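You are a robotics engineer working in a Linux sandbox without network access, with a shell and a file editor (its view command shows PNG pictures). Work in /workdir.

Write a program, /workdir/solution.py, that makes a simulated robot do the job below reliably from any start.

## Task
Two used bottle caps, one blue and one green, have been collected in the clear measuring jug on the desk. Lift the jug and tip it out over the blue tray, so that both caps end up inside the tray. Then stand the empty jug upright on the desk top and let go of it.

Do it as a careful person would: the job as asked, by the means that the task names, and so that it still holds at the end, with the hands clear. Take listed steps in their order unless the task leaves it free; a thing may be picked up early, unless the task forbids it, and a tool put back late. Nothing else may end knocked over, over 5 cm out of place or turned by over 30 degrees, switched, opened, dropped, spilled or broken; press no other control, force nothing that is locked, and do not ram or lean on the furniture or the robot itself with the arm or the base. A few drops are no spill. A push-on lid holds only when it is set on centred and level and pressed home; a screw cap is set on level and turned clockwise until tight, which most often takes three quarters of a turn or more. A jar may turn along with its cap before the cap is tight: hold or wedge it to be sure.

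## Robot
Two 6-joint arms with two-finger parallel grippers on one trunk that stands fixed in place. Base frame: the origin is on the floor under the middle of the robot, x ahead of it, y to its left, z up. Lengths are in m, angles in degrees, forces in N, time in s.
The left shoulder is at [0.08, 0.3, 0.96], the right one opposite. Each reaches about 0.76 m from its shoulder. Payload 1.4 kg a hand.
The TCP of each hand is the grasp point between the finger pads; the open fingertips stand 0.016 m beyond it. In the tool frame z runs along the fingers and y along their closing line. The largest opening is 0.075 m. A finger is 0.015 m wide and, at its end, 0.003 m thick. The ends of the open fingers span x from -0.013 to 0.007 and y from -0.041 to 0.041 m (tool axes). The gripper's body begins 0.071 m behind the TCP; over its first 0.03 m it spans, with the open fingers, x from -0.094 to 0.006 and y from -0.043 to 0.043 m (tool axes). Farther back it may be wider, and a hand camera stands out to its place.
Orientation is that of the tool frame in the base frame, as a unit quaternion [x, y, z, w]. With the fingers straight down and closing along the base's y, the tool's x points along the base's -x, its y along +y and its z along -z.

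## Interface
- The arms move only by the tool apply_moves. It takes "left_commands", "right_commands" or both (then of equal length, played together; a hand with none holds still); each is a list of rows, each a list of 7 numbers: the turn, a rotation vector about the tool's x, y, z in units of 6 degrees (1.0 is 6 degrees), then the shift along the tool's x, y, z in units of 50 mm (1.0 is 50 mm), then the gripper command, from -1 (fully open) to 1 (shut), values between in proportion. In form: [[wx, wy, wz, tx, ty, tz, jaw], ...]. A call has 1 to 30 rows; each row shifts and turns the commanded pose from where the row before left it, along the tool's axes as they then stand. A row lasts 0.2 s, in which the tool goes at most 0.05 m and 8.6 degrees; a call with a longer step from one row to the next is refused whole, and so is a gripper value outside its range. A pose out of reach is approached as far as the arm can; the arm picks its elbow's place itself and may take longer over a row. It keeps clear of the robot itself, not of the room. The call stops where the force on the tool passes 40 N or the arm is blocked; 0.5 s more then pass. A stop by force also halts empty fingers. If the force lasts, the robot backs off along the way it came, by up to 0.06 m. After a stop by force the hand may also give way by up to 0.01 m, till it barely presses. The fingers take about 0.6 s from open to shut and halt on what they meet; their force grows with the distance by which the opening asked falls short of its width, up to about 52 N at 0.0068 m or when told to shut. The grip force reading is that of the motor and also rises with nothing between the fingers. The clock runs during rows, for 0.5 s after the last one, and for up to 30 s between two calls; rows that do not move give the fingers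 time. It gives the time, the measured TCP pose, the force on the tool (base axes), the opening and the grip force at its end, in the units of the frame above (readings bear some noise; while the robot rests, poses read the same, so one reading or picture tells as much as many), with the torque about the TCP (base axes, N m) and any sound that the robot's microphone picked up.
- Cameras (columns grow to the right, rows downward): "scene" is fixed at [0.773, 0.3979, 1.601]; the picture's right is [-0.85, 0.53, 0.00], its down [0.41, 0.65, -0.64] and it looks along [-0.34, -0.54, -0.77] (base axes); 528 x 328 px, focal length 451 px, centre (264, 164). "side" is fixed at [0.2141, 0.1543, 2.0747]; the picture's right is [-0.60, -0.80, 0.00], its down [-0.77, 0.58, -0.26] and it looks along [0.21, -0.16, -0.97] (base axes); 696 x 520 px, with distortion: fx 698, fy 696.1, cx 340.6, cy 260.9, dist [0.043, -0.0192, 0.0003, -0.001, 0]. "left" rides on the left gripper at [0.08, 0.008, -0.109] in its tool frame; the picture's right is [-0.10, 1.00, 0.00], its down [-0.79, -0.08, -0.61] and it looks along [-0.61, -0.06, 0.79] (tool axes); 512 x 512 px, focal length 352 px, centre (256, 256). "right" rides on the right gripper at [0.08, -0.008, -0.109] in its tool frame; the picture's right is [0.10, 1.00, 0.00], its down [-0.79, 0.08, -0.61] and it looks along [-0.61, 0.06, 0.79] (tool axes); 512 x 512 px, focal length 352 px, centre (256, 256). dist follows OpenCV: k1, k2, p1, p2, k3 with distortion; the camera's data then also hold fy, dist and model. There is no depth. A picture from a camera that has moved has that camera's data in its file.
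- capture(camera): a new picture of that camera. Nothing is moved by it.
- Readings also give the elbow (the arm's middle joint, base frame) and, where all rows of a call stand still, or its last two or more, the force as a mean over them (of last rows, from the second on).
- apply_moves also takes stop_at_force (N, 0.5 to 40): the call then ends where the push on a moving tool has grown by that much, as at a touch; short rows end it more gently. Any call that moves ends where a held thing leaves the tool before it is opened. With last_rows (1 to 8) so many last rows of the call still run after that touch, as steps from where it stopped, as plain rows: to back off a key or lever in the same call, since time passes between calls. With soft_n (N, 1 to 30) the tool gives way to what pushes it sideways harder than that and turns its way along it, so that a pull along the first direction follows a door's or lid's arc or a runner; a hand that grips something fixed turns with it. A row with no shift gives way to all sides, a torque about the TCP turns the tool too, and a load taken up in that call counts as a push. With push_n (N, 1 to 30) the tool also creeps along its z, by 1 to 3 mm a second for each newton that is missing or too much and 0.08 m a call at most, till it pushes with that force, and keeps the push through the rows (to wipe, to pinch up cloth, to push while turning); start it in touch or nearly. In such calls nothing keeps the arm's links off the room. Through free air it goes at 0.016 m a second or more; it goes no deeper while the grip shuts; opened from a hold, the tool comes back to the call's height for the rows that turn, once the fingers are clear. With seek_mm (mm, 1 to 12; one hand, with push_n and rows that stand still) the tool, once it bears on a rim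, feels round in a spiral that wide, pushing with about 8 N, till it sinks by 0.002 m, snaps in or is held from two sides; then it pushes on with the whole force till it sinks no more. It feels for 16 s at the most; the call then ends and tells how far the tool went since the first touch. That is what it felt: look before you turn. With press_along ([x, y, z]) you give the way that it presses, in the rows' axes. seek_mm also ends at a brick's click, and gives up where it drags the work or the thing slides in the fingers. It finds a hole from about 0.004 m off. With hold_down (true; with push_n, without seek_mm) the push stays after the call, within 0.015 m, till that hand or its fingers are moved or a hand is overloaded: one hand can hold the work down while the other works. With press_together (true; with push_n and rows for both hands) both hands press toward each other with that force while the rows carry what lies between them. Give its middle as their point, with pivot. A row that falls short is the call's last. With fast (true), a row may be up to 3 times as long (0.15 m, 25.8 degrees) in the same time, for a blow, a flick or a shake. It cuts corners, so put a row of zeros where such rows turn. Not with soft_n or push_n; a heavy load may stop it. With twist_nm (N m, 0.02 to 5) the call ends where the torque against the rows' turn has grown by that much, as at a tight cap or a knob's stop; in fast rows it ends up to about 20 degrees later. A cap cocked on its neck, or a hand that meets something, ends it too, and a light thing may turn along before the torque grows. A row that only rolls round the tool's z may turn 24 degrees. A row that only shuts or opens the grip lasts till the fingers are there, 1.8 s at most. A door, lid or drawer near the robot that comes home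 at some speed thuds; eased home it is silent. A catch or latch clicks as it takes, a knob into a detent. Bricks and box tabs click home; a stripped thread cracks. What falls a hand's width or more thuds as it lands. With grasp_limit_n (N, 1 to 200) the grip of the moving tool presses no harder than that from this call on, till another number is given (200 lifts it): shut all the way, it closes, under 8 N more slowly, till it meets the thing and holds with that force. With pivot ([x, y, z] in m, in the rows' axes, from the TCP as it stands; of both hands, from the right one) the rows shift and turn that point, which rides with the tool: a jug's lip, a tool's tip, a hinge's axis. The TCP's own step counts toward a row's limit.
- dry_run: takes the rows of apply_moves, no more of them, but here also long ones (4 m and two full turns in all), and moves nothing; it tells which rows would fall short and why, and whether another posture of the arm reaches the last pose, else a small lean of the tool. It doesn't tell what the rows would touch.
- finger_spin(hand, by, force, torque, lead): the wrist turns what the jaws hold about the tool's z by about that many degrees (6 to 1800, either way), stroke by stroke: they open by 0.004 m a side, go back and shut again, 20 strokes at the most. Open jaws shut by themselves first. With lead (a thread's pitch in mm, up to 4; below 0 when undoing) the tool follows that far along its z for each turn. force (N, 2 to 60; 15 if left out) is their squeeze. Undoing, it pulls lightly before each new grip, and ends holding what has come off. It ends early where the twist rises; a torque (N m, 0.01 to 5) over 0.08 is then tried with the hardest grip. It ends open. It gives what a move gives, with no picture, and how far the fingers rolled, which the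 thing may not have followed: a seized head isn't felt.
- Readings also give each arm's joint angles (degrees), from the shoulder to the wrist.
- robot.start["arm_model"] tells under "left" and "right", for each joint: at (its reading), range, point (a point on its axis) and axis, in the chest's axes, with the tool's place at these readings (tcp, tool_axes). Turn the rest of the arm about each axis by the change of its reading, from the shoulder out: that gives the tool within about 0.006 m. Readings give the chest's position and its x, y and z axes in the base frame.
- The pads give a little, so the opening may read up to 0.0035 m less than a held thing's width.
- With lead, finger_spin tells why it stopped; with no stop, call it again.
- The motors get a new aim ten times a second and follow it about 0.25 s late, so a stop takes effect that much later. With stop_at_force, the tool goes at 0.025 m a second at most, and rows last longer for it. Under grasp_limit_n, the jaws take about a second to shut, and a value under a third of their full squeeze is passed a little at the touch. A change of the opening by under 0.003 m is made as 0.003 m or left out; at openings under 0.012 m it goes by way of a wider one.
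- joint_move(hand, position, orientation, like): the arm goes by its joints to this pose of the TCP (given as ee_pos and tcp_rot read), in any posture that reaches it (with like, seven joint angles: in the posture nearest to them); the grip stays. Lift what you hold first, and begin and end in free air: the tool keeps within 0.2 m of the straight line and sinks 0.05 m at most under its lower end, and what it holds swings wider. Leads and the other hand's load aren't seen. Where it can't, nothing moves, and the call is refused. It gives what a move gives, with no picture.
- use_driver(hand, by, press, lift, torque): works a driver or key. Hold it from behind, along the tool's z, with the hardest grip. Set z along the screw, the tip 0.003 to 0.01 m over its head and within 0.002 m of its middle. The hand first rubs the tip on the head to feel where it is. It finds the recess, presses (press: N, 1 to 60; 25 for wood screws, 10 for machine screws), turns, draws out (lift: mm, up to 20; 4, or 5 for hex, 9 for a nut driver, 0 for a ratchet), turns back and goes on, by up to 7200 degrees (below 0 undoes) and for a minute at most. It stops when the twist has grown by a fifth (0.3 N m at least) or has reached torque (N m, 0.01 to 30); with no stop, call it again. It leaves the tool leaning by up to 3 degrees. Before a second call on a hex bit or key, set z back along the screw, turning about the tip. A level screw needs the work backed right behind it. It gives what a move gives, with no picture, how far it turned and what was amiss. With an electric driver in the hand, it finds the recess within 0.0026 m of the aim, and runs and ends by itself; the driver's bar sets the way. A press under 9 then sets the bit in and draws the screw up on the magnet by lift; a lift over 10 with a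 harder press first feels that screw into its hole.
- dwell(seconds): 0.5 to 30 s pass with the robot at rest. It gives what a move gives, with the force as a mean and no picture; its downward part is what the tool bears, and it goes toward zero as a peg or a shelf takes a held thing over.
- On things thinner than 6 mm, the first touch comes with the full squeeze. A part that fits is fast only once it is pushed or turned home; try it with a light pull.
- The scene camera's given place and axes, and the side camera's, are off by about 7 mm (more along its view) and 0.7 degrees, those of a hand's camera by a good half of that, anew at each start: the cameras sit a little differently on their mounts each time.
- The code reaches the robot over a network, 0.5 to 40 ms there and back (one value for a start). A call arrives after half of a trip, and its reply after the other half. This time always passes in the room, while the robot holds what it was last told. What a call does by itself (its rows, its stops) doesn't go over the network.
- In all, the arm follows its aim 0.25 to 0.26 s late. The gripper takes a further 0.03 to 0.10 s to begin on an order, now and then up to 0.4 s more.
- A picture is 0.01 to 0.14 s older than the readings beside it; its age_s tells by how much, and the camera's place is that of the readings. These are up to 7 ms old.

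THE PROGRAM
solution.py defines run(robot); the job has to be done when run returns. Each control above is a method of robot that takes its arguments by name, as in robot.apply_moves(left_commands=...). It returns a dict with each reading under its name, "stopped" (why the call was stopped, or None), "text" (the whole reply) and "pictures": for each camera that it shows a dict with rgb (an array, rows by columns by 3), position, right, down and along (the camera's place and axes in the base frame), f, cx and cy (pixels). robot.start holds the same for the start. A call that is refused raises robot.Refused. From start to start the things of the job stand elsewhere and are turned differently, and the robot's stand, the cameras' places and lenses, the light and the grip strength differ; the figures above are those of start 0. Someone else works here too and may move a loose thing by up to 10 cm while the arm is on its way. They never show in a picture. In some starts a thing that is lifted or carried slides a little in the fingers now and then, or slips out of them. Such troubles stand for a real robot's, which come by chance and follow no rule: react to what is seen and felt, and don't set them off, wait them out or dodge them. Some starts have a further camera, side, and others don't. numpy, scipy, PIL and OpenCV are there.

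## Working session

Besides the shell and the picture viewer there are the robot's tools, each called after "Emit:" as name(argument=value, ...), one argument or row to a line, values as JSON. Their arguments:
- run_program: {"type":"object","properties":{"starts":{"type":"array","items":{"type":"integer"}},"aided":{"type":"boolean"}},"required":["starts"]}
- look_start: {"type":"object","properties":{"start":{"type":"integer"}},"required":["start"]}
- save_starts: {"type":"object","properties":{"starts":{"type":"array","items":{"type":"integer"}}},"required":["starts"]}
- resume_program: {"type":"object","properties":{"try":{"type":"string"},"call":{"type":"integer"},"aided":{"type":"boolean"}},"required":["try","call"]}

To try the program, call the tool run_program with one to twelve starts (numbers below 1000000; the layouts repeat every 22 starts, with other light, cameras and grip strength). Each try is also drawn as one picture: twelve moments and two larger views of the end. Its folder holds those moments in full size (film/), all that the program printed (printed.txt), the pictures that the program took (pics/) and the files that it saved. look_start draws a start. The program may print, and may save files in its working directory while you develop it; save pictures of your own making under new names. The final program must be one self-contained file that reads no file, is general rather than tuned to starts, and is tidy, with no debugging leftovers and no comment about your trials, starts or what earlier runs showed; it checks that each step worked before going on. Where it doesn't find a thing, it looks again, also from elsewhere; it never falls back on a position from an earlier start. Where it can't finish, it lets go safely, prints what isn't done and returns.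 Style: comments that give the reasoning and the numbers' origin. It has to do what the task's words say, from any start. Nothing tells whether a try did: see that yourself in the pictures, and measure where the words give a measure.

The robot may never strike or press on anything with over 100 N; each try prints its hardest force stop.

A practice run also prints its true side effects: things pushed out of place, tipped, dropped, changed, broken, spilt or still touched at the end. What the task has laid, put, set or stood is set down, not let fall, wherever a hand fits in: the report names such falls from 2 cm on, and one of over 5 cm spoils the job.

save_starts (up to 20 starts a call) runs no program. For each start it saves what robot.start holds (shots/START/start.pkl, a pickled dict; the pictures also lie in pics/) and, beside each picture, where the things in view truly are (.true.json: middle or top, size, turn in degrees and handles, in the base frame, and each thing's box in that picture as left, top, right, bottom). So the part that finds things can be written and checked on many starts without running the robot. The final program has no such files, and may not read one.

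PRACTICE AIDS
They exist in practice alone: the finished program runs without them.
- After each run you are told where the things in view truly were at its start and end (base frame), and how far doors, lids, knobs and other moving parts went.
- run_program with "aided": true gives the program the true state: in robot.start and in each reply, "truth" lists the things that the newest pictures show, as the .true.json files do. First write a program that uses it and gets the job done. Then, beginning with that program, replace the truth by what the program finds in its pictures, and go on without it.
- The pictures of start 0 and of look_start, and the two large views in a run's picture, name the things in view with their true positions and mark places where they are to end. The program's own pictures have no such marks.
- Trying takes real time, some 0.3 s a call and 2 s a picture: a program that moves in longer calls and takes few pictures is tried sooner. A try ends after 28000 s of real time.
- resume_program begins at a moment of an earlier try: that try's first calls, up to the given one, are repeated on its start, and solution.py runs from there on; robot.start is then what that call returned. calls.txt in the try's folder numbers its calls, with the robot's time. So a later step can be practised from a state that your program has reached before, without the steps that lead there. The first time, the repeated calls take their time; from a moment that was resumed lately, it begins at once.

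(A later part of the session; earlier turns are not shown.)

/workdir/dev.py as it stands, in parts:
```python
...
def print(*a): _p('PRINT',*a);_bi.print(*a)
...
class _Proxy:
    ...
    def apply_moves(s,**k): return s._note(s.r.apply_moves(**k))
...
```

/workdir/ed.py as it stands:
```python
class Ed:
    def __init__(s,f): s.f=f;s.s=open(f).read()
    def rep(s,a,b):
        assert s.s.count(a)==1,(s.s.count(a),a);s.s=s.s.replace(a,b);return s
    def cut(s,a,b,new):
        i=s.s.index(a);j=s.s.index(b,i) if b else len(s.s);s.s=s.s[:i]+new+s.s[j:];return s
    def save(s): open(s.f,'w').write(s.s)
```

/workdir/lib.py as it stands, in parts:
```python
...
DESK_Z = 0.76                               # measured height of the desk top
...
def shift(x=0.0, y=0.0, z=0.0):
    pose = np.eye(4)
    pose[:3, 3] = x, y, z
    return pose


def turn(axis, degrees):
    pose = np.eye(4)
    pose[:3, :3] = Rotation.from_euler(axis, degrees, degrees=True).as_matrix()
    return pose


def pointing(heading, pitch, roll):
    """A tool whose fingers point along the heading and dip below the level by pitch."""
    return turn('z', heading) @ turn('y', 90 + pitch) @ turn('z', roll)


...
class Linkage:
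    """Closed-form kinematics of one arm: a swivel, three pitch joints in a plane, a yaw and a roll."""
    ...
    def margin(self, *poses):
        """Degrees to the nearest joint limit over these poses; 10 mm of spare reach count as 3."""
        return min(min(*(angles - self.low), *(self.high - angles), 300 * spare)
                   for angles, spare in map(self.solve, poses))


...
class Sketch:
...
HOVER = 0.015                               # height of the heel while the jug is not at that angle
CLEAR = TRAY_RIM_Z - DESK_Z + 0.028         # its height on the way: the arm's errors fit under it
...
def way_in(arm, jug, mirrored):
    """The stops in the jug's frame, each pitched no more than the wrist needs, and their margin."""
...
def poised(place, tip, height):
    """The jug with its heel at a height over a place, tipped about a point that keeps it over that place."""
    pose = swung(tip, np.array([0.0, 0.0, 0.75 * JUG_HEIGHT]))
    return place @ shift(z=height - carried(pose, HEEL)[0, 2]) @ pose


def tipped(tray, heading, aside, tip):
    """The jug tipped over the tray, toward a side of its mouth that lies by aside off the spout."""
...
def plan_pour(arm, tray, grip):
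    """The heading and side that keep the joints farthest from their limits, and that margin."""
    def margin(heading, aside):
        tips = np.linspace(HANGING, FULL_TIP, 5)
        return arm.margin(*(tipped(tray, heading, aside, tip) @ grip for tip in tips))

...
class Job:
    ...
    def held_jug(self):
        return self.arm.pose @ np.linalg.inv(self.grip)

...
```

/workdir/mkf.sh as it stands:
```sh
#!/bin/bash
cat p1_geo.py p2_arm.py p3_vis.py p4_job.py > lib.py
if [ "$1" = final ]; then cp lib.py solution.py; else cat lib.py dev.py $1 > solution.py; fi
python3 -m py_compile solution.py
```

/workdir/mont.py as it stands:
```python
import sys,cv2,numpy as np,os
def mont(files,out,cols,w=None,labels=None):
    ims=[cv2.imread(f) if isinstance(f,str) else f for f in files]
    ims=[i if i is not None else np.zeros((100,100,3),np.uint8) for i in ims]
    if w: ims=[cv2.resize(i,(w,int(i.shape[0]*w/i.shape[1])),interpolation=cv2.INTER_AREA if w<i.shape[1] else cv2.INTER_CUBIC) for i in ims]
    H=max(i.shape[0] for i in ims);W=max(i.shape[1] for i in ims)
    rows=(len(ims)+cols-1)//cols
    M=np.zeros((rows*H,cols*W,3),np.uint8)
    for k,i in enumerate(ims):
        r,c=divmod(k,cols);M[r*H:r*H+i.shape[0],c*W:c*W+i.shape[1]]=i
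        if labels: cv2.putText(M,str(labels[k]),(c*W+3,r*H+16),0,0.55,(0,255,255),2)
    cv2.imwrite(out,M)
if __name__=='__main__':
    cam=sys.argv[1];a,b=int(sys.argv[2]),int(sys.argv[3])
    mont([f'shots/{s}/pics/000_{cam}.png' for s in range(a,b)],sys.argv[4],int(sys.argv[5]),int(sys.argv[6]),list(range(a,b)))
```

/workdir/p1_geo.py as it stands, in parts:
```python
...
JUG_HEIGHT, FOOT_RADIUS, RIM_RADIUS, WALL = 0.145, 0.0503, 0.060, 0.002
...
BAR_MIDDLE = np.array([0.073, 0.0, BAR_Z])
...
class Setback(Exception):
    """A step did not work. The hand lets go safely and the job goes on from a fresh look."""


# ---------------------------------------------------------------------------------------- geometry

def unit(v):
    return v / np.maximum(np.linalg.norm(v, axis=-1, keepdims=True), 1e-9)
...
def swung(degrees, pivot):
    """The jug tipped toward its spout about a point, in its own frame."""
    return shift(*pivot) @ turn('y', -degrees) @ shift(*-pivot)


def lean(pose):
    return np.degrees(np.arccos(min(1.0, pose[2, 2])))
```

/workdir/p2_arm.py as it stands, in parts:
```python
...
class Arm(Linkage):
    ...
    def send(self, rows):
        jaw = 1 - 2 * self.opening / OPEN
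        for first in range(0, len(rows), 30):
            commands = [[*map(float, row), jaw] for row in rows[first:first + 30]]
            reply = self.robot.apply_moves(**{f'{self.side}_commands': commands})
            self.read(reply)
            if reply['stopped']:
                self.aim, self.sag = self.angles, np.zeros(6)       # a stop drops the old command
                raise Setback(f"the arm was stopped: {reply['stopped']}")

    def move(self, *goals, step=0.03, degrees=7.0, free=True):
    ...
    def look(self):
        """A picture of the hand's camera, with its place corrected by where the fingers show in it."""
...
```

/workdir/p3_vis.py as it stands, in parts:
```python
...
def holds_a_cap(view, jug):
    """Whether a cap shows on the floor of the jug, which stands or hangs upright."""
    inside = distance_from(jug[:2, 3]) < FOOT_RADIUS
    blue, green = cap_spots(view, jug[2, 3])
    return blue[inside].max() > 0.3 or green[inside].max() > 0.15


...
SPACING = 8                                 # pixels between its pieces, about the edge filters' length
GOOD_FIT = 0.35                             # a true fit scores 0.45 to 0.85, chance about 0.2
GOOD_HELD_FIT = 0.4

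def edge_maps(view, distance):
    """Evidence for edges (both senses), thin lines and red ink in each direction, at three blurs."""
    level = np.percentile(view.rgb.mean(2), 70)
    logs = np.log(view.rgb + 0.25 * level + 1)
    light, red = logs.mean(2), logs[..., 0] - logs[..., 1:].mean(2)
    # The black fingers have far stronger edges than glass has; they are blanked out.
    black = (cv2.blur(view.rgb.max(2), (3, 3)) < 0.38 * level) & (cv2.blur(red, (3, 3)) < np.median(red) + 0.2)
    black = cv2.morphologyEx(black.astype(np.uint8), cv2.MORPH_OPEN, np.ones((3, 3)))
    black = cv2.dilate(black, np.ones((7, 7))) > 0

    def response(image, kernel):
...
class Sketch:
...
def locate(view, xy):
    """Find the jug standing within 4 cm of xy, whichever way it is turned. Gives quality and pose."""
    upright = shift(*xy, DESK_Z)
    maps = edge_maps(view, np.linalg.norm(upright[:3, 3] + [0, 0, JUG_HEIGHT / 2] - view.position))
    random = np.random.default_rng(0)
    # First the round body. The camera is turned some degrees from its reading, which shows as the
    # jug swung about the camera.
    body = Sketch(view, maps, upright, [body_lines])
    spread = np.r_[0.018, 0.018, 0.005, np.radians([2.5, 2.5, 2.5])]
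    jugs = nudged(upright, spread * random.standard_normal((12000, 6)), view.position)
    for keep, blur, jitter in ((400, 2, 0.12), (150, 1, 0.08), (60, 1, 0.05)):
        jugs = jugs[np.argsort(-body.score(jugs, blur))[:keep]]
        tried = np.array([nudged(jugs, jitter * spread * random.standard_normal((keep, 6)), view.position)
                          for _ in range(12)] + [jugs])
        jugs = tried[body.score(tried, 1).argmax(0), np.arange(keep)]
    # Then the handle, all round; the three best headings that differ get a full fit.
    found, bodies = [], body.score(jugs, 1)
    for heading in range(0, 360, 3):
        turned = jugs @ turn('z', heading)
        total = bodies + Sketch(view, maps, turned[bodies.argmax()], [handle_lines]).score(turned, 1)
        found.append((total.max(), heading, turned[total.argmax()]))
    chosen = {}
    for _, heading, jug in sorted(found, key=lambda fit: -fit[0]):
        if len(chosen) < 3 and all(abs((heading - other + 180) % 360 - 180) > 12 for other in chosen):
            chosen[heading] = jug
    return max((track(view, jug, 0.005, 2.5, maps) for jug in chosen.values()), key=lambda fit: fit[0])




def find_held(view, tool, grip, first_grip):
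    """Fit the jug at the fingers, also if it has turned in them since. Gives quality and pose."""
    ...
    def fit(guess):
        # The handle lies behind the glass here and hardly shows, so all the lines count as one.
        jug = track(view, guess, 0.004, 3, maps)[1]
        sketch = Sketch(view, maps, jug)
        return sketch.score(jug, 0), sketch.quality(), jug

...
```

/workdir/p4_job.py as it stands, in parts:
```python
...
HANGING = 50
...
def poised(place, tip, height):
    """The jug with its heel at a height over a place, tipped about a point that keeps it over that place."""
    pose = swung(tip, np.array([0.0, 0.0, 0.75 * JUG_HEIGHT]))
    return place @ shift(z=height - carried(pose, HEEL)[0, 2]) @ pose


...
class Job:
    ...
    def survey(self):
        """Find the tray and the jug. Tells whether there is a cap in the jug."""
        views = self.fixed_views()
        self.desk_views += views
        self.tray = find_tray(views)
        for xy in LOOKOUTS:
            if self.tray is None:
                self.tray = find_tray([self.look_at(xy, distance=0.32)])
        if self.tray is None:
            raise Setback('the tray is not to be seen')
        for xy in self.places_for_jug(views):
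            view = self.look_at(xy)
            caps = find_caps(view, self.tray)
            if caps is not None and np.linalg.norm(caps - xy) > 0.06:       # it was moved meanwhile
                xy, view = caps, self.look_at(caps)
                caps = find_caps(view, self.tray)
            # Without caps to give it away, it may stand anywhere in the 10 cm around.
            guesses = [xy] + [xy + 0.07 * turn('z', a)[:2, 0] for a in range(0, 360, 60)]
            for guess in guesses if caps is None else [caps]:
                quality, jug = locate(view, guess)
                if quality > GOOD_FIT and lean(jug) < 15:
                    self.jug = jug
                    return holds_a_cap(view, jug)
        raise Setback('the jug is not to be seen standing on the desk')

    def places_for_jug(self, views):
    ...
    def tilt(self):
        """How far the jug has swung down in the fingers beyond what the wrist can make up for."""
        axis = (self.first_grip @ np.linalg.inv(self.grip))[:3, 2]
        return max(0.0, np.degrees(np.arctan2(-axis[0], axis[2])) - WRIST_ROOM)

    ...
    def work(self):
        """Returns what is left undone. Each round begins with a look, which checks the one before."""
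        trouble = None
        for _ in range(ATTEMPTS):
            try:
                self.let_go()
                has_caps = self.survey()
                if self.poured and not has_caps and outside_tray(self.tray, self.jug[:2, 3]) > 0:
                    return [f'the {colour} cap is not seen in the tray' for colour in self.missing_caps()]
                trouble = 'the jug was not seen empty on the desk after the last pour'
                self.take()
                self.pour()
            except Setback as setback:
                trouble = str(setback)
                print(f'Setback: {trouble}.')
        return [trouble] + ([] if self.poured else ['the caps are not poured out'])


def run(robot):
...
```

```bash
cd /workdir && grep -n "CARRY_LIFT\|FULL_SWING\|CLEAR_Z\|HANG\b" p1_geo.py p2_arm.py p3_vis.py p4_job.py; sed -n '/def pour/,/def back_out/p' p4_job.py; tail -3 solution.py; grep -n "def jugtruth" -A8 vis.py
```

```text
    def pour(self):
        """Carry the jug over the tray, wherever that is by now, and tip it out."""
        for _ in range(3):
            planned = (self.tray, *plan_pour(self.arm, self.tray, self.grip))
            self.carry(tipped(*planned, HANGING))
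            self.check_hold()
            views = self.fixed_views()
            tray = find_tray(views)         # None where the arm hides too much of it
            if tray is None or np.linalg.norm(tray[:2, 3] - self.tray[:2, 3]) < 0.025:
                break
            self.tray = tray
        else:
            raise Setback('the tray does not stay in its place')
        self.desk_views += views
        self.tipping, self.poured = planned, True
        self.tip_to(85)
        # Slowly past the level, so that the caps drop from the lip instead of being thrown.
        self.tip_to(FULL_TIP, degrees=2.5)
        self.arm.wait(1.0)

    def tip_to(self, tip, degrees=7.0):
        now = lean(self.held_jug())
        tips = np.linspace(now, tip, 2 + int(abs(tip - now) / 14))[1:]
        self.carry(*(tipped(*self.tipping, t) for t in tips), degrees=degrees)

    # -- setting down

    def free_place(self):
        """A pose for the jug near where it stood: on bare desk, off the tray and within reach."""
        here = self.stand[:2, 3]
        cost = np.min([clutter(view, here) for view in self.desk_views[-4:]], axis=0)
        # A crumb of 1 square cm is 0.7 % of the footprint; that is worth going 10 cm for.
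        cost += 0.07 * distance_from(here)
        for point, room in ((0, RIM_RADIUS + 0.03), (UPRIGHT_X[0], 0.04)):
            cost += 10 * np.maximum(room - outside_tray(self.tray, PLAN + point * self.stand[:2, 0]), 0)
        coarse = np.s_[::3, ::3]
        for xy in PLAN[coarse].reshape(-1, 2)[np.argsort(cost[coarse], axis=None)[:400]]:
            place = shift(*(xy - here)) @ self.stand
            if self.arm.margin(place @ self.first_grip, poised(place, HANGING, CLEAR) @ self.grip) > 3:
                return place
        return self.stand

    def land(self, place):
        """Lower the jug until the desk bears it: upright, or on its heel if the wrist cannot right it."""
        arm, place = self.arm, poised(place, self.tilt(), 0)
        self.carry(place, step=0.005, free=False)
        # Hand the weight over to the desk, then ask for 8 mm more at a time until the hand stays put.
        arm.sag = self.empty_sag
        for depth in 0.008 * np.arange(1, 7):
            before = arm.pose[2, 3]
            self.carry(shift(z=-depth) @ place, step=0.004, free=False)
            if before - arm.pose[2, 3] < 0.003:
                break

    def rock_upright(self, place):
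        """Ease the fingers, so that the jug turns freely on the lower one, and lead it round its heel."""
        self.arm.grip(EASED)
        grips = steps(self.grip, self.first_grip, 0.002, 3)
        leaning = poised(place, self.tilt(), 0)
        turns = np.linspace(0, -self.tilt(), len(grips) + 1)[1:]
        self.arm.move(*(leaning @ swung(by, HEEL) @ grip for by, grip in zip(turns, grips)),
                      step=0.008, free=False)
        self.grip = self.first_grip

    def set_down(self):
        """Bring the jug back, right it close above the desk, stand it down and open the fingers."""
        if self.tipping is not None:
            self.tip_to(HANGING)
            self.tipping = None
        place = self.stand
        if self.held_jug()[2, 3] > place[2, 3] + CLEAR:
            self.see_grip()
            place = self.free_place()
            self.carry(poised(place, HANGING, CLEAR))
            self.see_grip()
            tips = np.linspace(HANGING, self.tilt(), 5)
            self.carry(*(poised(place, tip, HOVER) for tip in tips), step=0.02)
        self.see_grip()
        self.land(place)
        if self.tilt():
            self.rock_upright(place)
        self.jug, self.grip = self.held_jug(), None
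        self.arm.grip(NARROW)

    def back_out(self):
    try: _run(_Proxy(robot))
    except Exception: _p(_tb.format_exc());raise
    finally: _pk.dump(_REC,open('log.pkl','wb'))
141:def jugtruth(tr):
142-    J=[t for t in tr if 'jug' in t['name']][0];R=Rz(J['yaw']);return np.array(J['centre'])-R@[.014,0,.073],R
```

```bash
cd /workdir && python3 - <<'E'
from ed import Ed
e=Ed('p4_job.py')
e.rep("if self.held_jug()[2, 3] > place[2, 3] + CLEAR:","if self.held_jug()[2, 3] > place[2, 3] + 2 * HOVER:")
e.save()
E
./mkf.sh; cat > mg.py <<'E'
import pickle,json,glob
from lib import *
np.set_printoptions(precision=3,suppress=True,linewidth=200)
def load(s):
    st=pickle.load(open(f'shots/{s}/start.pkl','rb'));T=[]
    for f in sorted(glob.glob(f'shots/{s}/pics/*.true.json')):
        T+=[t for t in json.load(open(f))['things'] if 'centre' in t]
    J=[t for t in T if 'jug' in t['name']][0];Y=[t for t in T if 'tray' in t['name']][0]
    jug=shift(*J['centre'])@turn('z',J['yaw'])@shift(-.014,0,-.073)
    return st,jug,shift(*Y['centre'][:2],DESK_Z)@turn('z',Y['yaw']),T
if __name__=='__main__':
  for s in range(22):
    st,jug,tray,T=load(s);arm=Linkage(st,'right')
    stops,m=way_in(arm,jug,False);g=stops[-1]
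    slid=shift(.070,-.005,.135)@pointing(71,-3,90)
    o=[]
    for G in(g,slid):
        h,a=plan_pour(arm,tray,G)
        ms=[arm.margin(poised(jug,t,HOVER)@G) for t in(0,25,50)]+[arm.margin(poised(jug,50,CLEAR)@G)]
        o.append(f"{np.round(ms)} h{h} a{a} m{arm.margin(*(tipped(tray,h,a,t)@G for t in (50,70,90,110,125))):.0f}")
    print(s,jug[:2,3],f'in{m:.0f}',*o)
E
python3 mg.py
```

```text
0 [0.721 0.   ] in18 [18. 22. 18. 17.] h290 a0 m10 [19. 17. 13. 14.] h315 a-10 m4
1 [0.721 0.   ] in18 [18. 23. 18. 17.] h295 a0 m12 [19. 17. 13. 14.] h320 a-10 m6
2 [0.721 0.05 ] in17 [17. 16. 11. 10.] h290 a0 m13 [12. 10.  5.  6.] h315 a-10 m7
3 [0.771 0.   ] in9 [10.  9.  5.  3.] h295 a0 m15 [6. 4. 0. 1.] h320 a-10 m10
4 [0.671 0.   ] in16 [18. 29. 31. 30.] h305 a0 m14 [22. 15. 11. 18.] h330 a-10 m8
5 [0.771 0.   ] in9 [10.  9.  5.  3.] h285 a0 m14 [6. 4. 0. 1.] h310 a-10 m8
6 [0.721 0.   ] in18 [18. 22. 18. 17.] h300 a0 m16 [19. 17. 13. 14.] h325 a-10 m11
7 [0.721 0.05 ] in17 [17. 16. 11. 10.] h310 a0 m19 [12. 10.  5.  6.] h330 a-10 m15
8 [ 0.509 -0.51 ] in4 [ 7. 18. 17. 32.] h245 a-10 m9 [-13. -17. -22.  -9.] h335 a-20 m7
9 [0.671 0.05 ] in18 [18. 29. 23. 22.] h310 a-10 m21 [24. 20. 16. 18.] h305 a-20 m18
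10 [0.671 0.05 ] in18 [18. 29. 24. 22.] h310 a0 m18 [24. 20. 16. 18.] h335 a-10 m13
11 [0.721 0.   ] in18 [18. 23. 18. 17.] h300 a0 m17 [19. 17. 14. 14.] h325 a-10 m12
12 [0.721 0.   ] in18 [18. 23. 18. 17.] h295 a0 m16 [19. 17. 13. 14.] h320 a-10 m11
13 [0.671 0.   ] in16 [18. 29. 31. 30.] h290 a0 m12 [22. 15. 11. 19.] h320 a-10 m5
14 [0.671 0.   ] in16 [18. 29. 31. 30.] h300 a0 m10 [22. 15. 11. 18.] h330 a-10 m3
15 [ 0.721 -0.05 ] in18 [18. 28. 24. 23.] h280 a0 m10 [25. 22. 18. 21.] h305 a-10 m4
16 [ 0.721 -0.05 ] in18 [18. 28. 24. 23.] h305 a0 m17 [25. 22. 18. 21.] h325 a-10 m13
17 [ 0.721 -0.05 ] in18 [18. 28. 24. 23.] h300 a0 m16 [25. 22. 18. 21.] h325 a-10 m10
18 [0.721 0.   ] in18 [18. 22. 18. 17.] h285 a0 m9 [19. 17. 13. 14.] h290 a-20 m25
19 [0.771 0.   ] in9 [10.  9.  5.  3.] h285 a0 m13 [6. 4. 1. 1.] h310 a-10 m7
20 [0.721 0.   ] in18 [18. 23. 18. 17.] h305 a0 m24 [19. 17. 14. 14.] h325 a-10 m20
21 [0.671 0.   ] in16 [18. 29. 31. 30.] h305 a-10 m19 [22. 15. 11. 18.] h310 a-20 m16
```

```bash
cd /workdir && python3 - <<'E'
from mg import *
for s in (0,3,8,15):
    st,jug,tray,T=load(s);seen=set();o=[]
    for t in T:
        p=(np.array(t['centre'])-jug[:3,3])@jug[:3,:3];k=(t['name'],tuple(t['centre']))
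        if k not in seen and np.hypot(*p[:2])<.4 and not any(w in t['name'] for w in('cap','flake','jug')): seen.add(k);o.append(f"{t['name']} {np.round(p[:2],2)} {t.get('size')}")
    print(s,o)
from mont import mont
mont([f'shots/{s}/pics/000_side.png' for s in (3,8,15)],'v/a.png',3,500,[3,8,15])
E
```

```text
0 ['plastic tray [ 0.03 -0.27] [0.27, 0.228, 0.045]']
3 ['plastic tray [-0.01 -0.28] [0.27, 0.228, 0.045]']
8 ['plastic tray [-0.06 -0.22] [0.27, 0.228, 0.045]']
15 ['plastic tray [ 0.05 -0.22] [0.27, 0.228, 0.045]']
```

View /workdir/v/a.png

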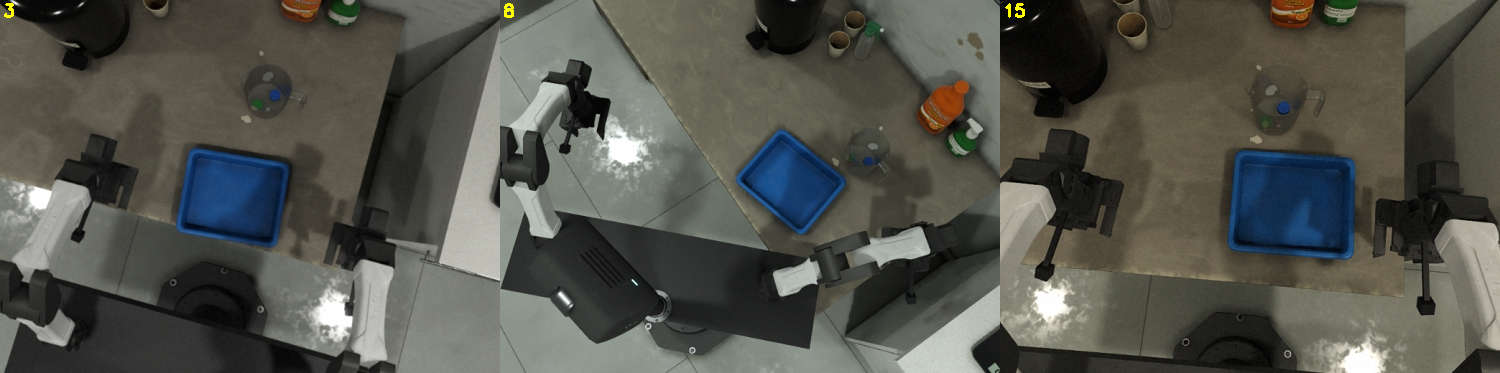

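```bash
cd /workdir && python3 - <<'E'
from ed import Ed
e=Ed('p4_job.py')
e.rep('''    """The jug with its heel at a height over a place, tipped about a point that keeps it over that place."""
    pose = swung(tip, np.array([0.0, 0.0, 0.75 * JUG_HEIGHT]))
''','''    """The jug tipped about its handle by a roll of the wrist, with its heel at a height over a place."""
    pose = swung(tip, BAR_MIDDLE)
''')
e.rep('''            if self.arm.margin(place @ self.first_grip, poised(place, HANGING, CLEAR) @ self.grip) > 3:
''','''            jugs = poised(place, self.tilt(), 0), poised(place, HANGING, CLEAR)
            if self.arm.margin(*(jug @ self.grip for jug in jugs)) > 3:
''')
# give up after two looks in a row that find nothing
e.rep('''            for guess in guesses if caps is None else [caps]:
                quality, jug = locate(view, guess)
                if quality > GOOD_FIT and lean(jug) < 15:
                    self.jug = jug
                    return holds_a_cap(view, jug)
        raise Setback('the jug is not to be seen standing on the desk')
''','''            best, found = GOOD_FIT, None
            for guess in guesses if caps is None else [caps]:
                quality, jug = locate(view, guess)
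                if quality > best and lean(jug) < 15:
                    best, found = quality, jug
                if best > SURE_FIT:
                    break
            if found is not None:
                self.jug = found
                return holds_a_cap(view, found)
        raise NotSeen('the jug is not to be seen standing on the desk')
''')
e.rep("raise Setback('the tray is not to be seen')","raise NotSeen('the tray is not to be seen')")
e.rep('''            except Setback as setback:
                trouble = str(setback)
                print(f'Setback: {trouble}.')
''','''            except Setback as setback:
                print(f'Setback: {setback}.')
                if isinstance(setback, NotSeen) and str(setback) == trouble:
                    break                   # a second search from all sides has not found it either
                trouble = str(setback)
''')
e.save()
e=Ed('p1_geo.py')
e.rep('''goes on from a fresh look."""
''','''goes on from a fresh look."""


class NotSeen(Setback):
    """A thing was looked for from all sides and not found."""
''')
e.save()
e=Ed('p3_vis.py')
e.cut("GOOD_FIT = 0.35","\n\ndef edge_maps",'''GOOD_FIT, SURE_FIT = 0.35, 0.45             # a true fit scores 0.45 to 0.85, chance 0.2 to 0.35
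GOOD_HELD_FIT = 0.4                         # in the fingers a true fit scores over 0.5, chance under 0.3
''')
e.rep("key=lambda fit: fit[0])\n\n\n\n\ndef find_held","key=lambda fit: fit[0])\n\n\ndef find_held")
e.save()
e=Ed('p2_arm.py')
e.rep('''            reply = self.robot.apply_moves(**{f'{self.side}_commands': commands})
''','''            try:
                reply = self.robot.apply_moves(**{f'{self.side}_commands': commands})
            except self.robot.Refused as refusal:
                self.aim = told_before
                raise Setback(f'a move was refused: {refusal}')
''') if 0 else None
e.rep('''raise Setback(f"the arm was {'stopped'}: {reply['stopped']}")''','') if 0 else None
e.rep('''raise Setback(f"the arm was stopped: {reply['stopped']}")''','''raise Setback(f"a move {reply['stopped'].split(';')[0]}")''')
e.save()
E
./mkf.sh; python3 mg.py | sed -n '1p;3,4p;9p'; grep -rh "!!" runs/*/trace.txt | cut -c8-200 | sort | uniq -c | sort -rn | head
```

```text
0 [0.721 0.   ] in18 [18. 25. 24. 22.] h290 a0 m10 [19. 20. 18. 21.] h315 a-10 m4
2 [0.721 0.05 ] in17 [17. 18. 18. 16.] h290 a0 m13 [12. 13. 13. 14.] h315 a-10 m7
3 [0.771 0.   ] in9 [10. 11. 10.  9.] h295 a0 m15 [6. 6. 7. 7.] h320 a-10 m10
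8 [ 0.509 -0.51 ] in4 [ 7. 17. 15. 31.] h245 a-10 m9 [-13. -17. -24.  -9.] h335 a-20 m7
      9    !! ['heard: thud'] None
      5    !! [] stopped in row 12 (right hand): the arm was blocked; the commanded pose is now the measured one
      3    !! [] stopped in row 16 (right hand): the arm was blocked; the commanded pose is now the measured one
      2    !! ['heard: thud, thud'] None
      1    !! [] stopped in row 4 (right hand): the held thing left the tool; the commanded pose is now the measured one
      1    !! [] stopped in row 11 (right hand): the held thing left the tool; the commanded pose is now the measured one
```

Emit:
run_program(
  starts=[68,69,70,71,72,73,74,75,76,77,78,79],
)

```text
start 68: the program ran to its end; ended at 79 s after 49 calls; force stops 0; side effects: none; picture: runs/026_start68/film.png
truly, at the start (base frame, m): measuring jug middle [0.721, 0.036, 0.833], turned -90.0 degrees; plastic tray middle [0.482, -0.022, 0.782], turned 77.0 degrees; used bottle cap middle [0.74, 0.03, 0.77], turned -90.0 degrees; used bottle cap middle [0.7, 0.07, 0.771], turned -90.0 degrees; grey desk top [0.78, 0.5, 0.76], turned -90.0 degrees; plaster flake middle [0.659, 0.088, 0.761], turned -90.0 degrees; kitchen scale tare button middle [0.604, -0.675, 0.929], slid to -0.0 (shut 0.0, open 0.002); kitchen scale middle [0.69, -0.62, 0.919], turned -90.0 degrees
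truly, at the end (base frame, m): measuring jug middle [0.749, -0.032, 0.832], turned -89.0 degrees; plastic tray middle [0.482, -0.022, 0.782], turned 77.0 degrees; used bottle cap middle [0.431, 0.1, 0.779], turned -157.0 degrees; used bottle cap middle [0.419, 0.068, 0.778], turned 69.0 degrees; grey desk top [0.78, 0.5, 0.76], turned -90.0 degrees; kitchen scale tare button middle [0.604, -0.675, 0.929], slid to -0.0 (shut 0.0, open 0.002); kitchen scale middle [0.69, -0.62, 0.919], turned -90.0 degrees
truly, parts that move: kitchen scale tare button slides from 0 (shut) to 2 (open) mm: -0 at the start, -0 to -0 on the way, -0 at the end; hand soap bottle pump slides from 0 (shut) to 13 (open) mm: -0 at the start, -0 to -0 on the way, -0 at the end; green spray bottle trigger turns from 0 (shut) to 20 (open) degrees: -0 at the start, -0 to -0 on the way, -0 at the end
Done: both caps are in the tray and the empty jug stands on the desk.

start 69: the program ran to its end; ended at 77 s after 47 calls; force stops 0; side effects: none; picture: runs/026_start69/film.png
truly, at the start (base frame, m): measuring jug middle [0.771, -0.014, 0.833], turned -90.0 degrees; plastic tray middle [0.489, 0.014, 0.782], turned 96.0 degrees; used bottle cap middle [0.79, -0.02, 0.77], turned -90.0 degrees; used bottle cap middle [0.75, 0.02, 0.771], turned -90.0 degrees; grey desk top [0.83, 0.45, 0.76], turned -90.0 degrees; plaster flake middle [0.709, 0.038, 0.761], turned -90.0 degrees
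truly, at the end (base frame, m): measuring jug middle [0.808, -0.09, 0.832], turned -89.0 degrees; plastic tray middle [0.489, 0.014, 0.782], turned 96.0 degrees; used bottle cap middle [0.451, 0.098, 0.769], turned -25.0 degrees; used bottle cap middle [0.447, 0.012, 0.769], turned 177.0 degrees; grey desk top [0.83, 0.45, 0.76], turned -90.0 degrees
truly, parts that move: hand soap bottle pump slides from 0 (shut) to 13 (open) mm: -0 at the start, -0 to -0 on the way, -0 at the end
Done: both caps are in the tray and the empty jug stands on the desk.

start 70: the program ran to its end; ended at 90 s after 48 calls; force stops 0; side effects: none; picture: runs/026_start70/film.png
truly, at the start (base frame, m): measuring jug middle [0.671, -0.014, 0.833], turned -90.0 degrees; plastic tray middle [0.416, 0.079, 0.782], turned -135.0 degrees; used bottle cap middle [0.69, -0.02, 0.77], turned -90.0 degrees; used bottle cap middle [0.65, 0.02, 0.771], turned -90.0 degrees; plaster flake middle [0.609, 0.038, 0.761], turned -90.0 degrees; desk bin pedal middle [0.699, 0.52, 0.789], turned to -0.0 degrees (shut 0.0, open 10.0); plaster flake middle [0.648, -0.012, 0.76], turned -13.0 degrees; pedal bin middle [0.765, 0.52, 0.916], turned -90.0 degrees; kitchen scale middle [0.64, -0.67, 0.919], turned -90.0 degrees
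truly, at the end (base frame, m): measuring jug middle [0.686, -0.078, 0.832], turned -93.0 degrees; plastic tray middle [0.416, 0.079, 0.782], turned -135.0 degrees; used bottle cap middle [0.422, 0.126, 0.769], turned -152.0 degrees; used bottle cap middle [0.36, 0.129, 0.769], turned -8.0 degrees; kitchen scale tare button middle [0.554, -0.725, 0.929], slid to -0.0 (shut 0.0, open 0.002); kitchen scale middle [0.64, -0.67, 0.919], turned -90.0 degrees
truly, parts that move: desk bin pedal turns from 0 (shut) to 10 (open) degrees: -0 at the start, -0 to -0 on the way, -0 at the end; hand soap bottle pump slides from 0 (shut) to 13 (open) mm: -0 at the start, -0 to -0 on the way, -0 at the end; kitchen scale tare button slides from 0 (shut) to 2 (open) mm: -0 at the start, -0 to -0 on the way, -0 at the end
Done: both caps are in the tray and the empty jug stands on the desk.

start 71: the program ran to its end; ended at 91 s after 51 calls; force stops 0; side effects: none; picture: runs/026_start71/film.png
truly, at the start (base frame, m): measuring jug middle [0.771, -0.014, 0.833], turned -90.0 degrees; plastic tray middle [0.512, -0.054, 0.782], turned -121.0 degrees; used bottle cap middle [0.79, -0.02, 0.77], turned -90.0 degrees; used bottle cap middle [0.75, 0.02, 0.771], turned -90.0 degrees; plaster flake middle [0.709, 0.038, 0.761], turned -90.0 degrees
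truly, at the end (base frame, m): measuring jug middle [0.813, -0.081, 0.832], turned -93.0 degrees; plastic tray middle [0.512, -0.054, 0.782], turned -121.0 degrees; used bottle cap middle [0.465, 0.022, 0.779], turned -133.0 degrees; used bottle cap middle [0.549, -0.066, 0.769], turned -6.0 degrees
truly, parts that move: hand soap bottle pump slides from 0 (shut) to 13 (open) mm: -0 at the start, -0 to -0 on the way, -0 at the end
Done: both caps are in the tray and the empty jug stands on the desk.

start 72: the program ran to its end; ended at 87 s after 47 calls; force stops 0; side effects: none; picture: runs/026_start72/film.png
truly, at the start (base frame, m): measuring jug middle [0.721, -0.014, 0.833], turned -90.0 degrees; plastic tray middle [0.458, 0.065, 0.782], turned 94.0 degrees; used bottle cap middle [0.74, -0.02, 0.77], turned -90.0 degrees; used bottle cap middle [0.7, 0.02, 0.771], turned -90.0 degrees; plaster flake middle [0.659, 0.038, 0.761], turned -90.0 degrees; desk bin pedal middle [0.749, 0.52, 0.789], turned to -0.0 degrees (shut 0.0, open 10.0)
truly, at the end (base frame, m): measuring jug middle [0.764, -0.072, 0.832], turned -91.0 degrees; plastic tray middle [0.458, 0.065, 0.782], turned 94.0 degrees; used bottle cap middle [0.447, 0.14, 0.769], turned -1.0 degrees; used bottle cap middle [0.38, 0.066, 0.769], turned 90.0 degrees; kitchen scale tare button middle [0.604, -0.725, 0.929], slid to -0.0 (shut 0.0, open 0.002)
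truly, parts that move: desk bin pedal turns from 0 (shut) to 10 (open) degrees: -0 at the start, -0 to -0 on the way, -0 at the end; hand soap bottle pump slides from 0 (shut) to 13 (open) mm: -0 at the start, -0 to -0 on the way, -0 at the end; green spray bottle trigger turns from 0 (shut) to 20 (open) degrees: -0 at the start, -0 to -0 on the way, -0 at the end; kitchen scale tare button slides from 0 (shut) to 2 (open) mm: -0 at the start, -0 to -0 on the way, -0 at the end
Done: both caps are in the tray and the empty jug stands on the desk.

start 73: the program ran to its end; ended at 78 s after 49 calls; force stops 0; side effects: none; picture: runs/026_start73/film.png
truly, at the start (base frame, m): measuring jug middle [0.721, 0.036, 0.833], turned -90.0 degrees; plastic tray middle [0.443, 0.114, 0.782], turned -77.0 degrees; used bottle cap middle [0.74, 0.03, 0.77], turned -90.0 degrees; used bottle cap middle [0.7, 0.07, 0.771], turned -90.0 degrees; plaster flake middle [0.659, 0.088, 0.761], turned -90.0 degrees; plaster flake middle [0.732, 0.103, 0.761], turned 64.0 degrees; kitchen scale middle [0.69, -0.62, 0.919], turned -90.0 degrees
truly, at the end (base frame, m): measuring jug middle [0.76, -0.037, 0.832], turned -90.0 degrees; plastic tray middle [0.443, 0.114, 0.782], turned -77.0 degrees; used bottle cap middle [0.39, 0.118, 0.769], turned -39.0 degrees; used bottle cap middle [0.348, 0.182, 0.769], turned -139.0 degrees; kitchen scale tare button middle [0.604, -0.675, 0.929], slid to -0.0 (shut 0.0, open 0.002); kitchen scale middle [0.69, -0.62, 0.919], turned -90.0 degrees
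truly, parts that move: hand soap bottle pump slides from 0 (shut) to 13 (open) mm: -0 at the start, -0 to -0 on the way, -0 at the end; kitchen scale tare button slides from 0 (shut) to 2 (open) mm: -0 at the start, -0 to -0 on the way, -0 at the end
Done: both caps are in the tray and the empty jug stands on the desk.

start 74: the program ran to its end; ended at 76 s after 47 calls; force stops 0; side effects: none; picture: runs/026_start74/film.png
truly, at the start (base frame, m): measuring jug middle [0.499, -0.52, 0.833], turned -135.0 degrees; plastic tray middle [0.395, -0.308, 0.782], turned 60.0 degrees; used bottle cap middle [0.509, -0.537, 0.77], turned -135.0 degrees; used bottle cap middle [0.509, -0.481, 0.771], turned -135.0 degrees; grey desk top [0.87, -0.233, 0.76], turned -135.0 degrees; plaster flake middle [0.493, -0.439, 0.761], turned -135.0 degrees; plaster flake middle [0.566, -0.548, 0.761], turned 96.0 degrees
truly, at the end (base frame, m): measuring jug middle [0.478, -0.594, 0.832], turned -135.0 degrees; plastic tray middle [0.395, -0.308, 0.782], turned 60.0 degrees; used bottle cap middle [0.393, -0.284, 0.769], turned 13.0 degrees; used bottle cap middle [0.362, -0.24, 0.769], turned -22.0 degrees; grey desk top [0.87, -0.233, 0.76], turned -135.0 degrees; plaster flake middle [0.485, -0.502, 0.761], turned -58.0 degrees; plaster flake middle [0.493, -0.439, 0.761], turned -135.0 degrees; plaster flake middle [0.566, -0.548, 0.761], turned 96.0 degrees
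truly, parts that move: hand soap bottle pump slides from 0 (shut) to 13 (open) mm: -0 at the start, -0 to -0 on the way, -0 at the end; right desk drawer slides from 0 (shut) to 310 (open) mm: 0 at the start, 0 to 0 on the way, 0 at the end; green spray bottle trigger turns from 0 (shut) to 20 (open) degrees: -0 at the start, -0 to -0 on the way, -0 at the end
Done: both caps are in the tray and the empty jug stands on the desk.

start 75: the program ran to its end; ended at 145 s after 79 calls; force stops 0; side effects: none; picture: runs/026_start75/film.png
truly, at the start (base frame, m): measuring jug middle [0.671, 0.036, 0.833], turned -90.0 degrees; plastic tray middle [0.408, -0.096, 0.782], turned 174.0 degrees; used bottle cap middle [0.69, 0.03, 0.77], turned -90.0 degrees; used bottle cap middle [0.65, 0.07, 0.771], turned -90.0 degrees; right desk drawer middle [0.488, 0.35, 0.667], slid to 0.0 (shut 0.0, open 0.31); plaster flake middle [0.609, 0.088, 0.761], turned -90.0 degrees; kitchen scale middle [0.64, -0.62, 0.919], turned -90.0 degrees; kitchen scale tare button middle [0.554, -0.675, 0.929], slid to -0.0 (shut 0.0, open 0.002); plaster flake middle [0.737, 0.063, 0.761], turned 141.0 degrees
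truly, at the end (base frame, m): measuring jug middle [0.628, 0.149, 0.832], turned -88.0 degrees; plastic tray middle [0.408, -0.096, 0.782], turned 174.0 degrees; used bottle cap middle [0.373, -0.02, 0.769], turned -3.0 degrees; used bottle cap middle [0.517, -0.033, 0.778], turned -178.0 degrees; grey desk top [0.73, 0.5, 0.76], turned -90.0 degrees; kitchen scale tare button middle [0.554, -0.675, 0.929], slid to -0.0 (shut 0.0, open 0.002); kitchen scale middle [0.64, -0.62, 0.919], turned -90.0 degrees
truly, parts that move: right desk drawer slides from 0 (shut) to 310 (open) mm: 0 at the start, 0 to 0 on the way, 0 at the end; kitchen scale tare button slides from 0 (shut) to 2 (open) mm: -0 at the start, -0 to -0 on the way, -0 at the end; hand soap bottle pump slides from 0 (shut) to 13 (open) mm: -0 at the start, -0 to -0 on the way, -0 at the end
Setback: the handle sits too near the fingertips.
Done: both caps are in the tray and the empty jug stands on the desk.

start 76: the program ran to its end; ended at 76 s after 47 calls; force stops 0; side effects: none; picture: runs/026_start76/film.png
truly, at the start (base frame, m): measuring jug middle [0.671, 0.036, 0.833], turned -90.0 degrees; plastic tray middle [0.397, 0.14, 0.782], turned 82.0 degrees; used bottle cap middle [0.69, 0.03, 0.77], turned -90.0 degrees; used bottle cap middle [0.65, 0.07, 0.771], turned -90.0 degrees; grey desk top [0.73, 0.5, 0.76], turned -90.0 degrees; plaster flake middle [0.609, 0.088, 0.761], turned -90.0 degrees; plaster flake middle [0.648, 0.038, 0.76], turned -13.0 degrees; kitchen scale middle [0.64, -0.62, 0.919], turned -90.0 degrees; desk bin pedal middle [0.699, 0.57, 0.789], turned to -0.0 degrees (shut 0.0, open 10.0); plaster flake middle [0.737,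 0.063, 0.761], turned 141.0 degrees
truly, at the end (base frame, m): measuring jug middle [0.715, -0.022, 0.832], turned -90.0 degrees; plastic tray middle [0.397, 0.14, 0.782], turned 82.0 degrees; used bottle cap middle [0.383, 0.222, 0.769], turned 167.0 degrees; used bottle cap middle [0.329, 0.157, 0.769], turned -130.0 degrees; grey desk top [0.73, 0.5, 0.76], turned -90.0 degrees; kitchen scale tare button middle [0.554, -0.675, 0.929], slid to -0.0 (shut 0.0, open 0.002); kitchen scale middle [0.64, -0.62, 0.919], turned -90.0 degrees
truly, parts that move: desk bin pedal turns from 0 (shut) to 10 (open) degrees: -0 at the start, -0 to -0 on the way, -0 at the end; hand soap bottle pump slides from 0 (shut) to 13 (open) mm: -0 at the start, -0 to -0 on the way, -0 at the end; kitchen scale tare button slides from 0 (shut) to 2 (open) mm: -0 at the start, -0 to -0 on the way, -0 at the end
Done: both caps are in the tray and the empty jug stands on the desk.

start 77: the program ran to its end; ended at 79 s after 51 calls; force stops 0; side effects: none; picture: runs/026_start77/film.png
truly, at the start (base frame, m): measuring jug middle [0.721, -0.014, 0.833], turned -90.0 degrees; plastic tray middle [0.456, 0.071, 0.782], turned 180.0 degrees; used bottle cap middle [0.74, -0.02, 0.77], turned -90.0 degrees; used bottle cap middle [0.7, 0.02, 0.771], turned -90.0 degrees; plaster flake middle [0.659, 0.038, 0.761], turned -90.0 degrees; desk bin pedal middle [0.749, 0.52, 0.789], turned to -0.0 degrees (shut 0.0, open 10.0); plaster flake middle [0.698, -0.012, 0.76], turned -13.0 degrees
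truly, at the end (base frame, m): measuring jug middle [0.743, -0.064, 0.832], turned -89.0 degrees; plastic tray middle [0.456, 0.071, 0.782], turned 180.0 degrees; used bottle cap middle [0.461, 0.122, 0.769], turned 58.0 degrees; used bottle cap middle [0.4, 0.075, 0.769], turned -65.0 degrees; kitchen scale tare button middle [0.604, -0.725, 0.929], slid to -0.0 (shut 0.0, open 0.002)
truly, parts that move: desk bin pedal turns from 0 (shut) to 10 (open) degrees: -0 at the start, -0 to -0 on the way, -0 at the end; hand soap bottle pump slides from 0 (shut) to 13 (open) mm: -0 at the start, -0 to -0 on the way, -0 at the end; green spray bottle trigger turns from 0 (shut) to 20 (open) degrees: -0 at the start, -0 to -0 on the way, -0 at the end; kitchen scale tare button slides from 0 (shut) to 2 (open) mm: -0 at the start, -0 to -0 on the way, -0 at the end
Done: both caps are in the tray and the empty jug stands on the desk.

start 78: the program ran to its end; ended at 81 s after 51 calls; force stops 0; side effects: none; picture: runs/026_start78/film.png
truly, at the start (base frame, m): measuring jug middle [0.721, -0.014, 0.833], turned -90.0 degrees; plastic tray middle [0.478, 0.034, 0.782], turned 118.0 degrees; used bottle cap middle [0.74, -0.02, 0.77], turned -90.0 degrees; used bottle cap middle [0.7, 0.02, 0.771], turned -90.0 degrees; plaster flake middle [0.659, 0.038, 0.761], turned -90.0 degrees; desk bin pedal middle [0.749, 0.52, 0.789], turned to -0.0 degrees (shut 0.0, open 10.0)
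truly, at the end (base frame, m): measuring jug middle [0.764, -0.083, 0.832], turned -90.0 degrees; plastic tray middle [0.478, 0.034, 0.782], turned 118.0 degrees; used bottle cap middle [0.453, 0.111, 0.778], turned 22.0 degrees; used bottle cap middle [0.391, 0.057, 0.769], turned 162.0 degrees; kitchen scale tare button middle [0.604, -0.725, 0.929], slid to -0.0 (shut 0.0, open 0.002)
truly, parts that move: desk bin pedal turns from 0 (shut) to 10 (open) degrees: -0 at the start, -0 to -0 on the way, -0 at the end; hand soap bottle pump slides from 0 (shut) to 13 (open) mm: -0 at the start, -0 to -0 on the way, -0 at the end; green spray bottle trigger turns from 0 (shut) to 20 (open) degrees: -0 at the start, -0 to -0 on the way, -0 at the end; kitchen scale tare button slides from 0 (shut) to 2 (open) mm: -0 at the start, -0 to -0 on the way, -0 at the end
Done: both caps are in the tray and the empty jug stands on the desk.

start 79: the program ran to its end; ended at 77 s after 49 calls; force stops 0; side effects: none; picture: runs/026_start79/film.png
truly, at the start (base frame, m): measuring jug middle [0.671, -0.014, 0.833], turned -90.0 degrees; plastic tray middle [0.453, 0.001, 0.782], turned -84.0 degrees; used bottle cap middle [0.69, -0.02, 0.77], turned -90.0 degrees; used bottle cap middle [0.65, 0.02, 0.771], turned -90.0 degrees; grey desk top [0.73, 0.45, 0.76], turned -90.0 degrees; plaster flake middle [0.609, 0.038, 0.761], turned -90.0 degrees; desk bin pedal middle [0.699, 0.52, 0.789], turned to -0.0 degrees (shut 0.0, open 10.0); plaster flake middle [0.648, -0.012, 0.76], turned -13.0 degrees; pedal bin middle [0.765, 0.52, 0.916], turned -90.0 degrees
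truly, at the end (base frame, m): measuring jug middle [0.712, -0.078, 0.832], turned -89.0 degrees; plastic tray middle [0.453, 0.001, 0.782], turned -84.0 degrees; used bottle cap middle [0.5, 0.069, 0.769], turned -98.0 degrees; used bottle cap middle [0.362, 0.101, 0.778], turned 6.0 degrees; grey desk top [0.73, 0.45, 0.76], turned -90.0 degrees; kitchen scale tare button middle [0.554, -0.725, 0.929], slid to -0.0 (shut 0.0, open 0.002); kitchen scale middle [0.64, -0.67, 0.919], turned -90.0 degrees
truly, parts that move: desk bin pedal turns from 0 (shut) to 10 (open) degrees: -0 at the start, -0 to -0 on the way, -0 at the end; hand soap bottle pump slides from 0 (shut) to 13 (open) mm: -0 at the start, -0 to -0 on the way, -0 at the end; kitchen scale tare button slides from 0 (shut) to 2 (open) mm: -0 at the start, -0 to -0 on the way, -0 at the end
Done: both caps are in the tray and the empty jug stands on the desk.
```

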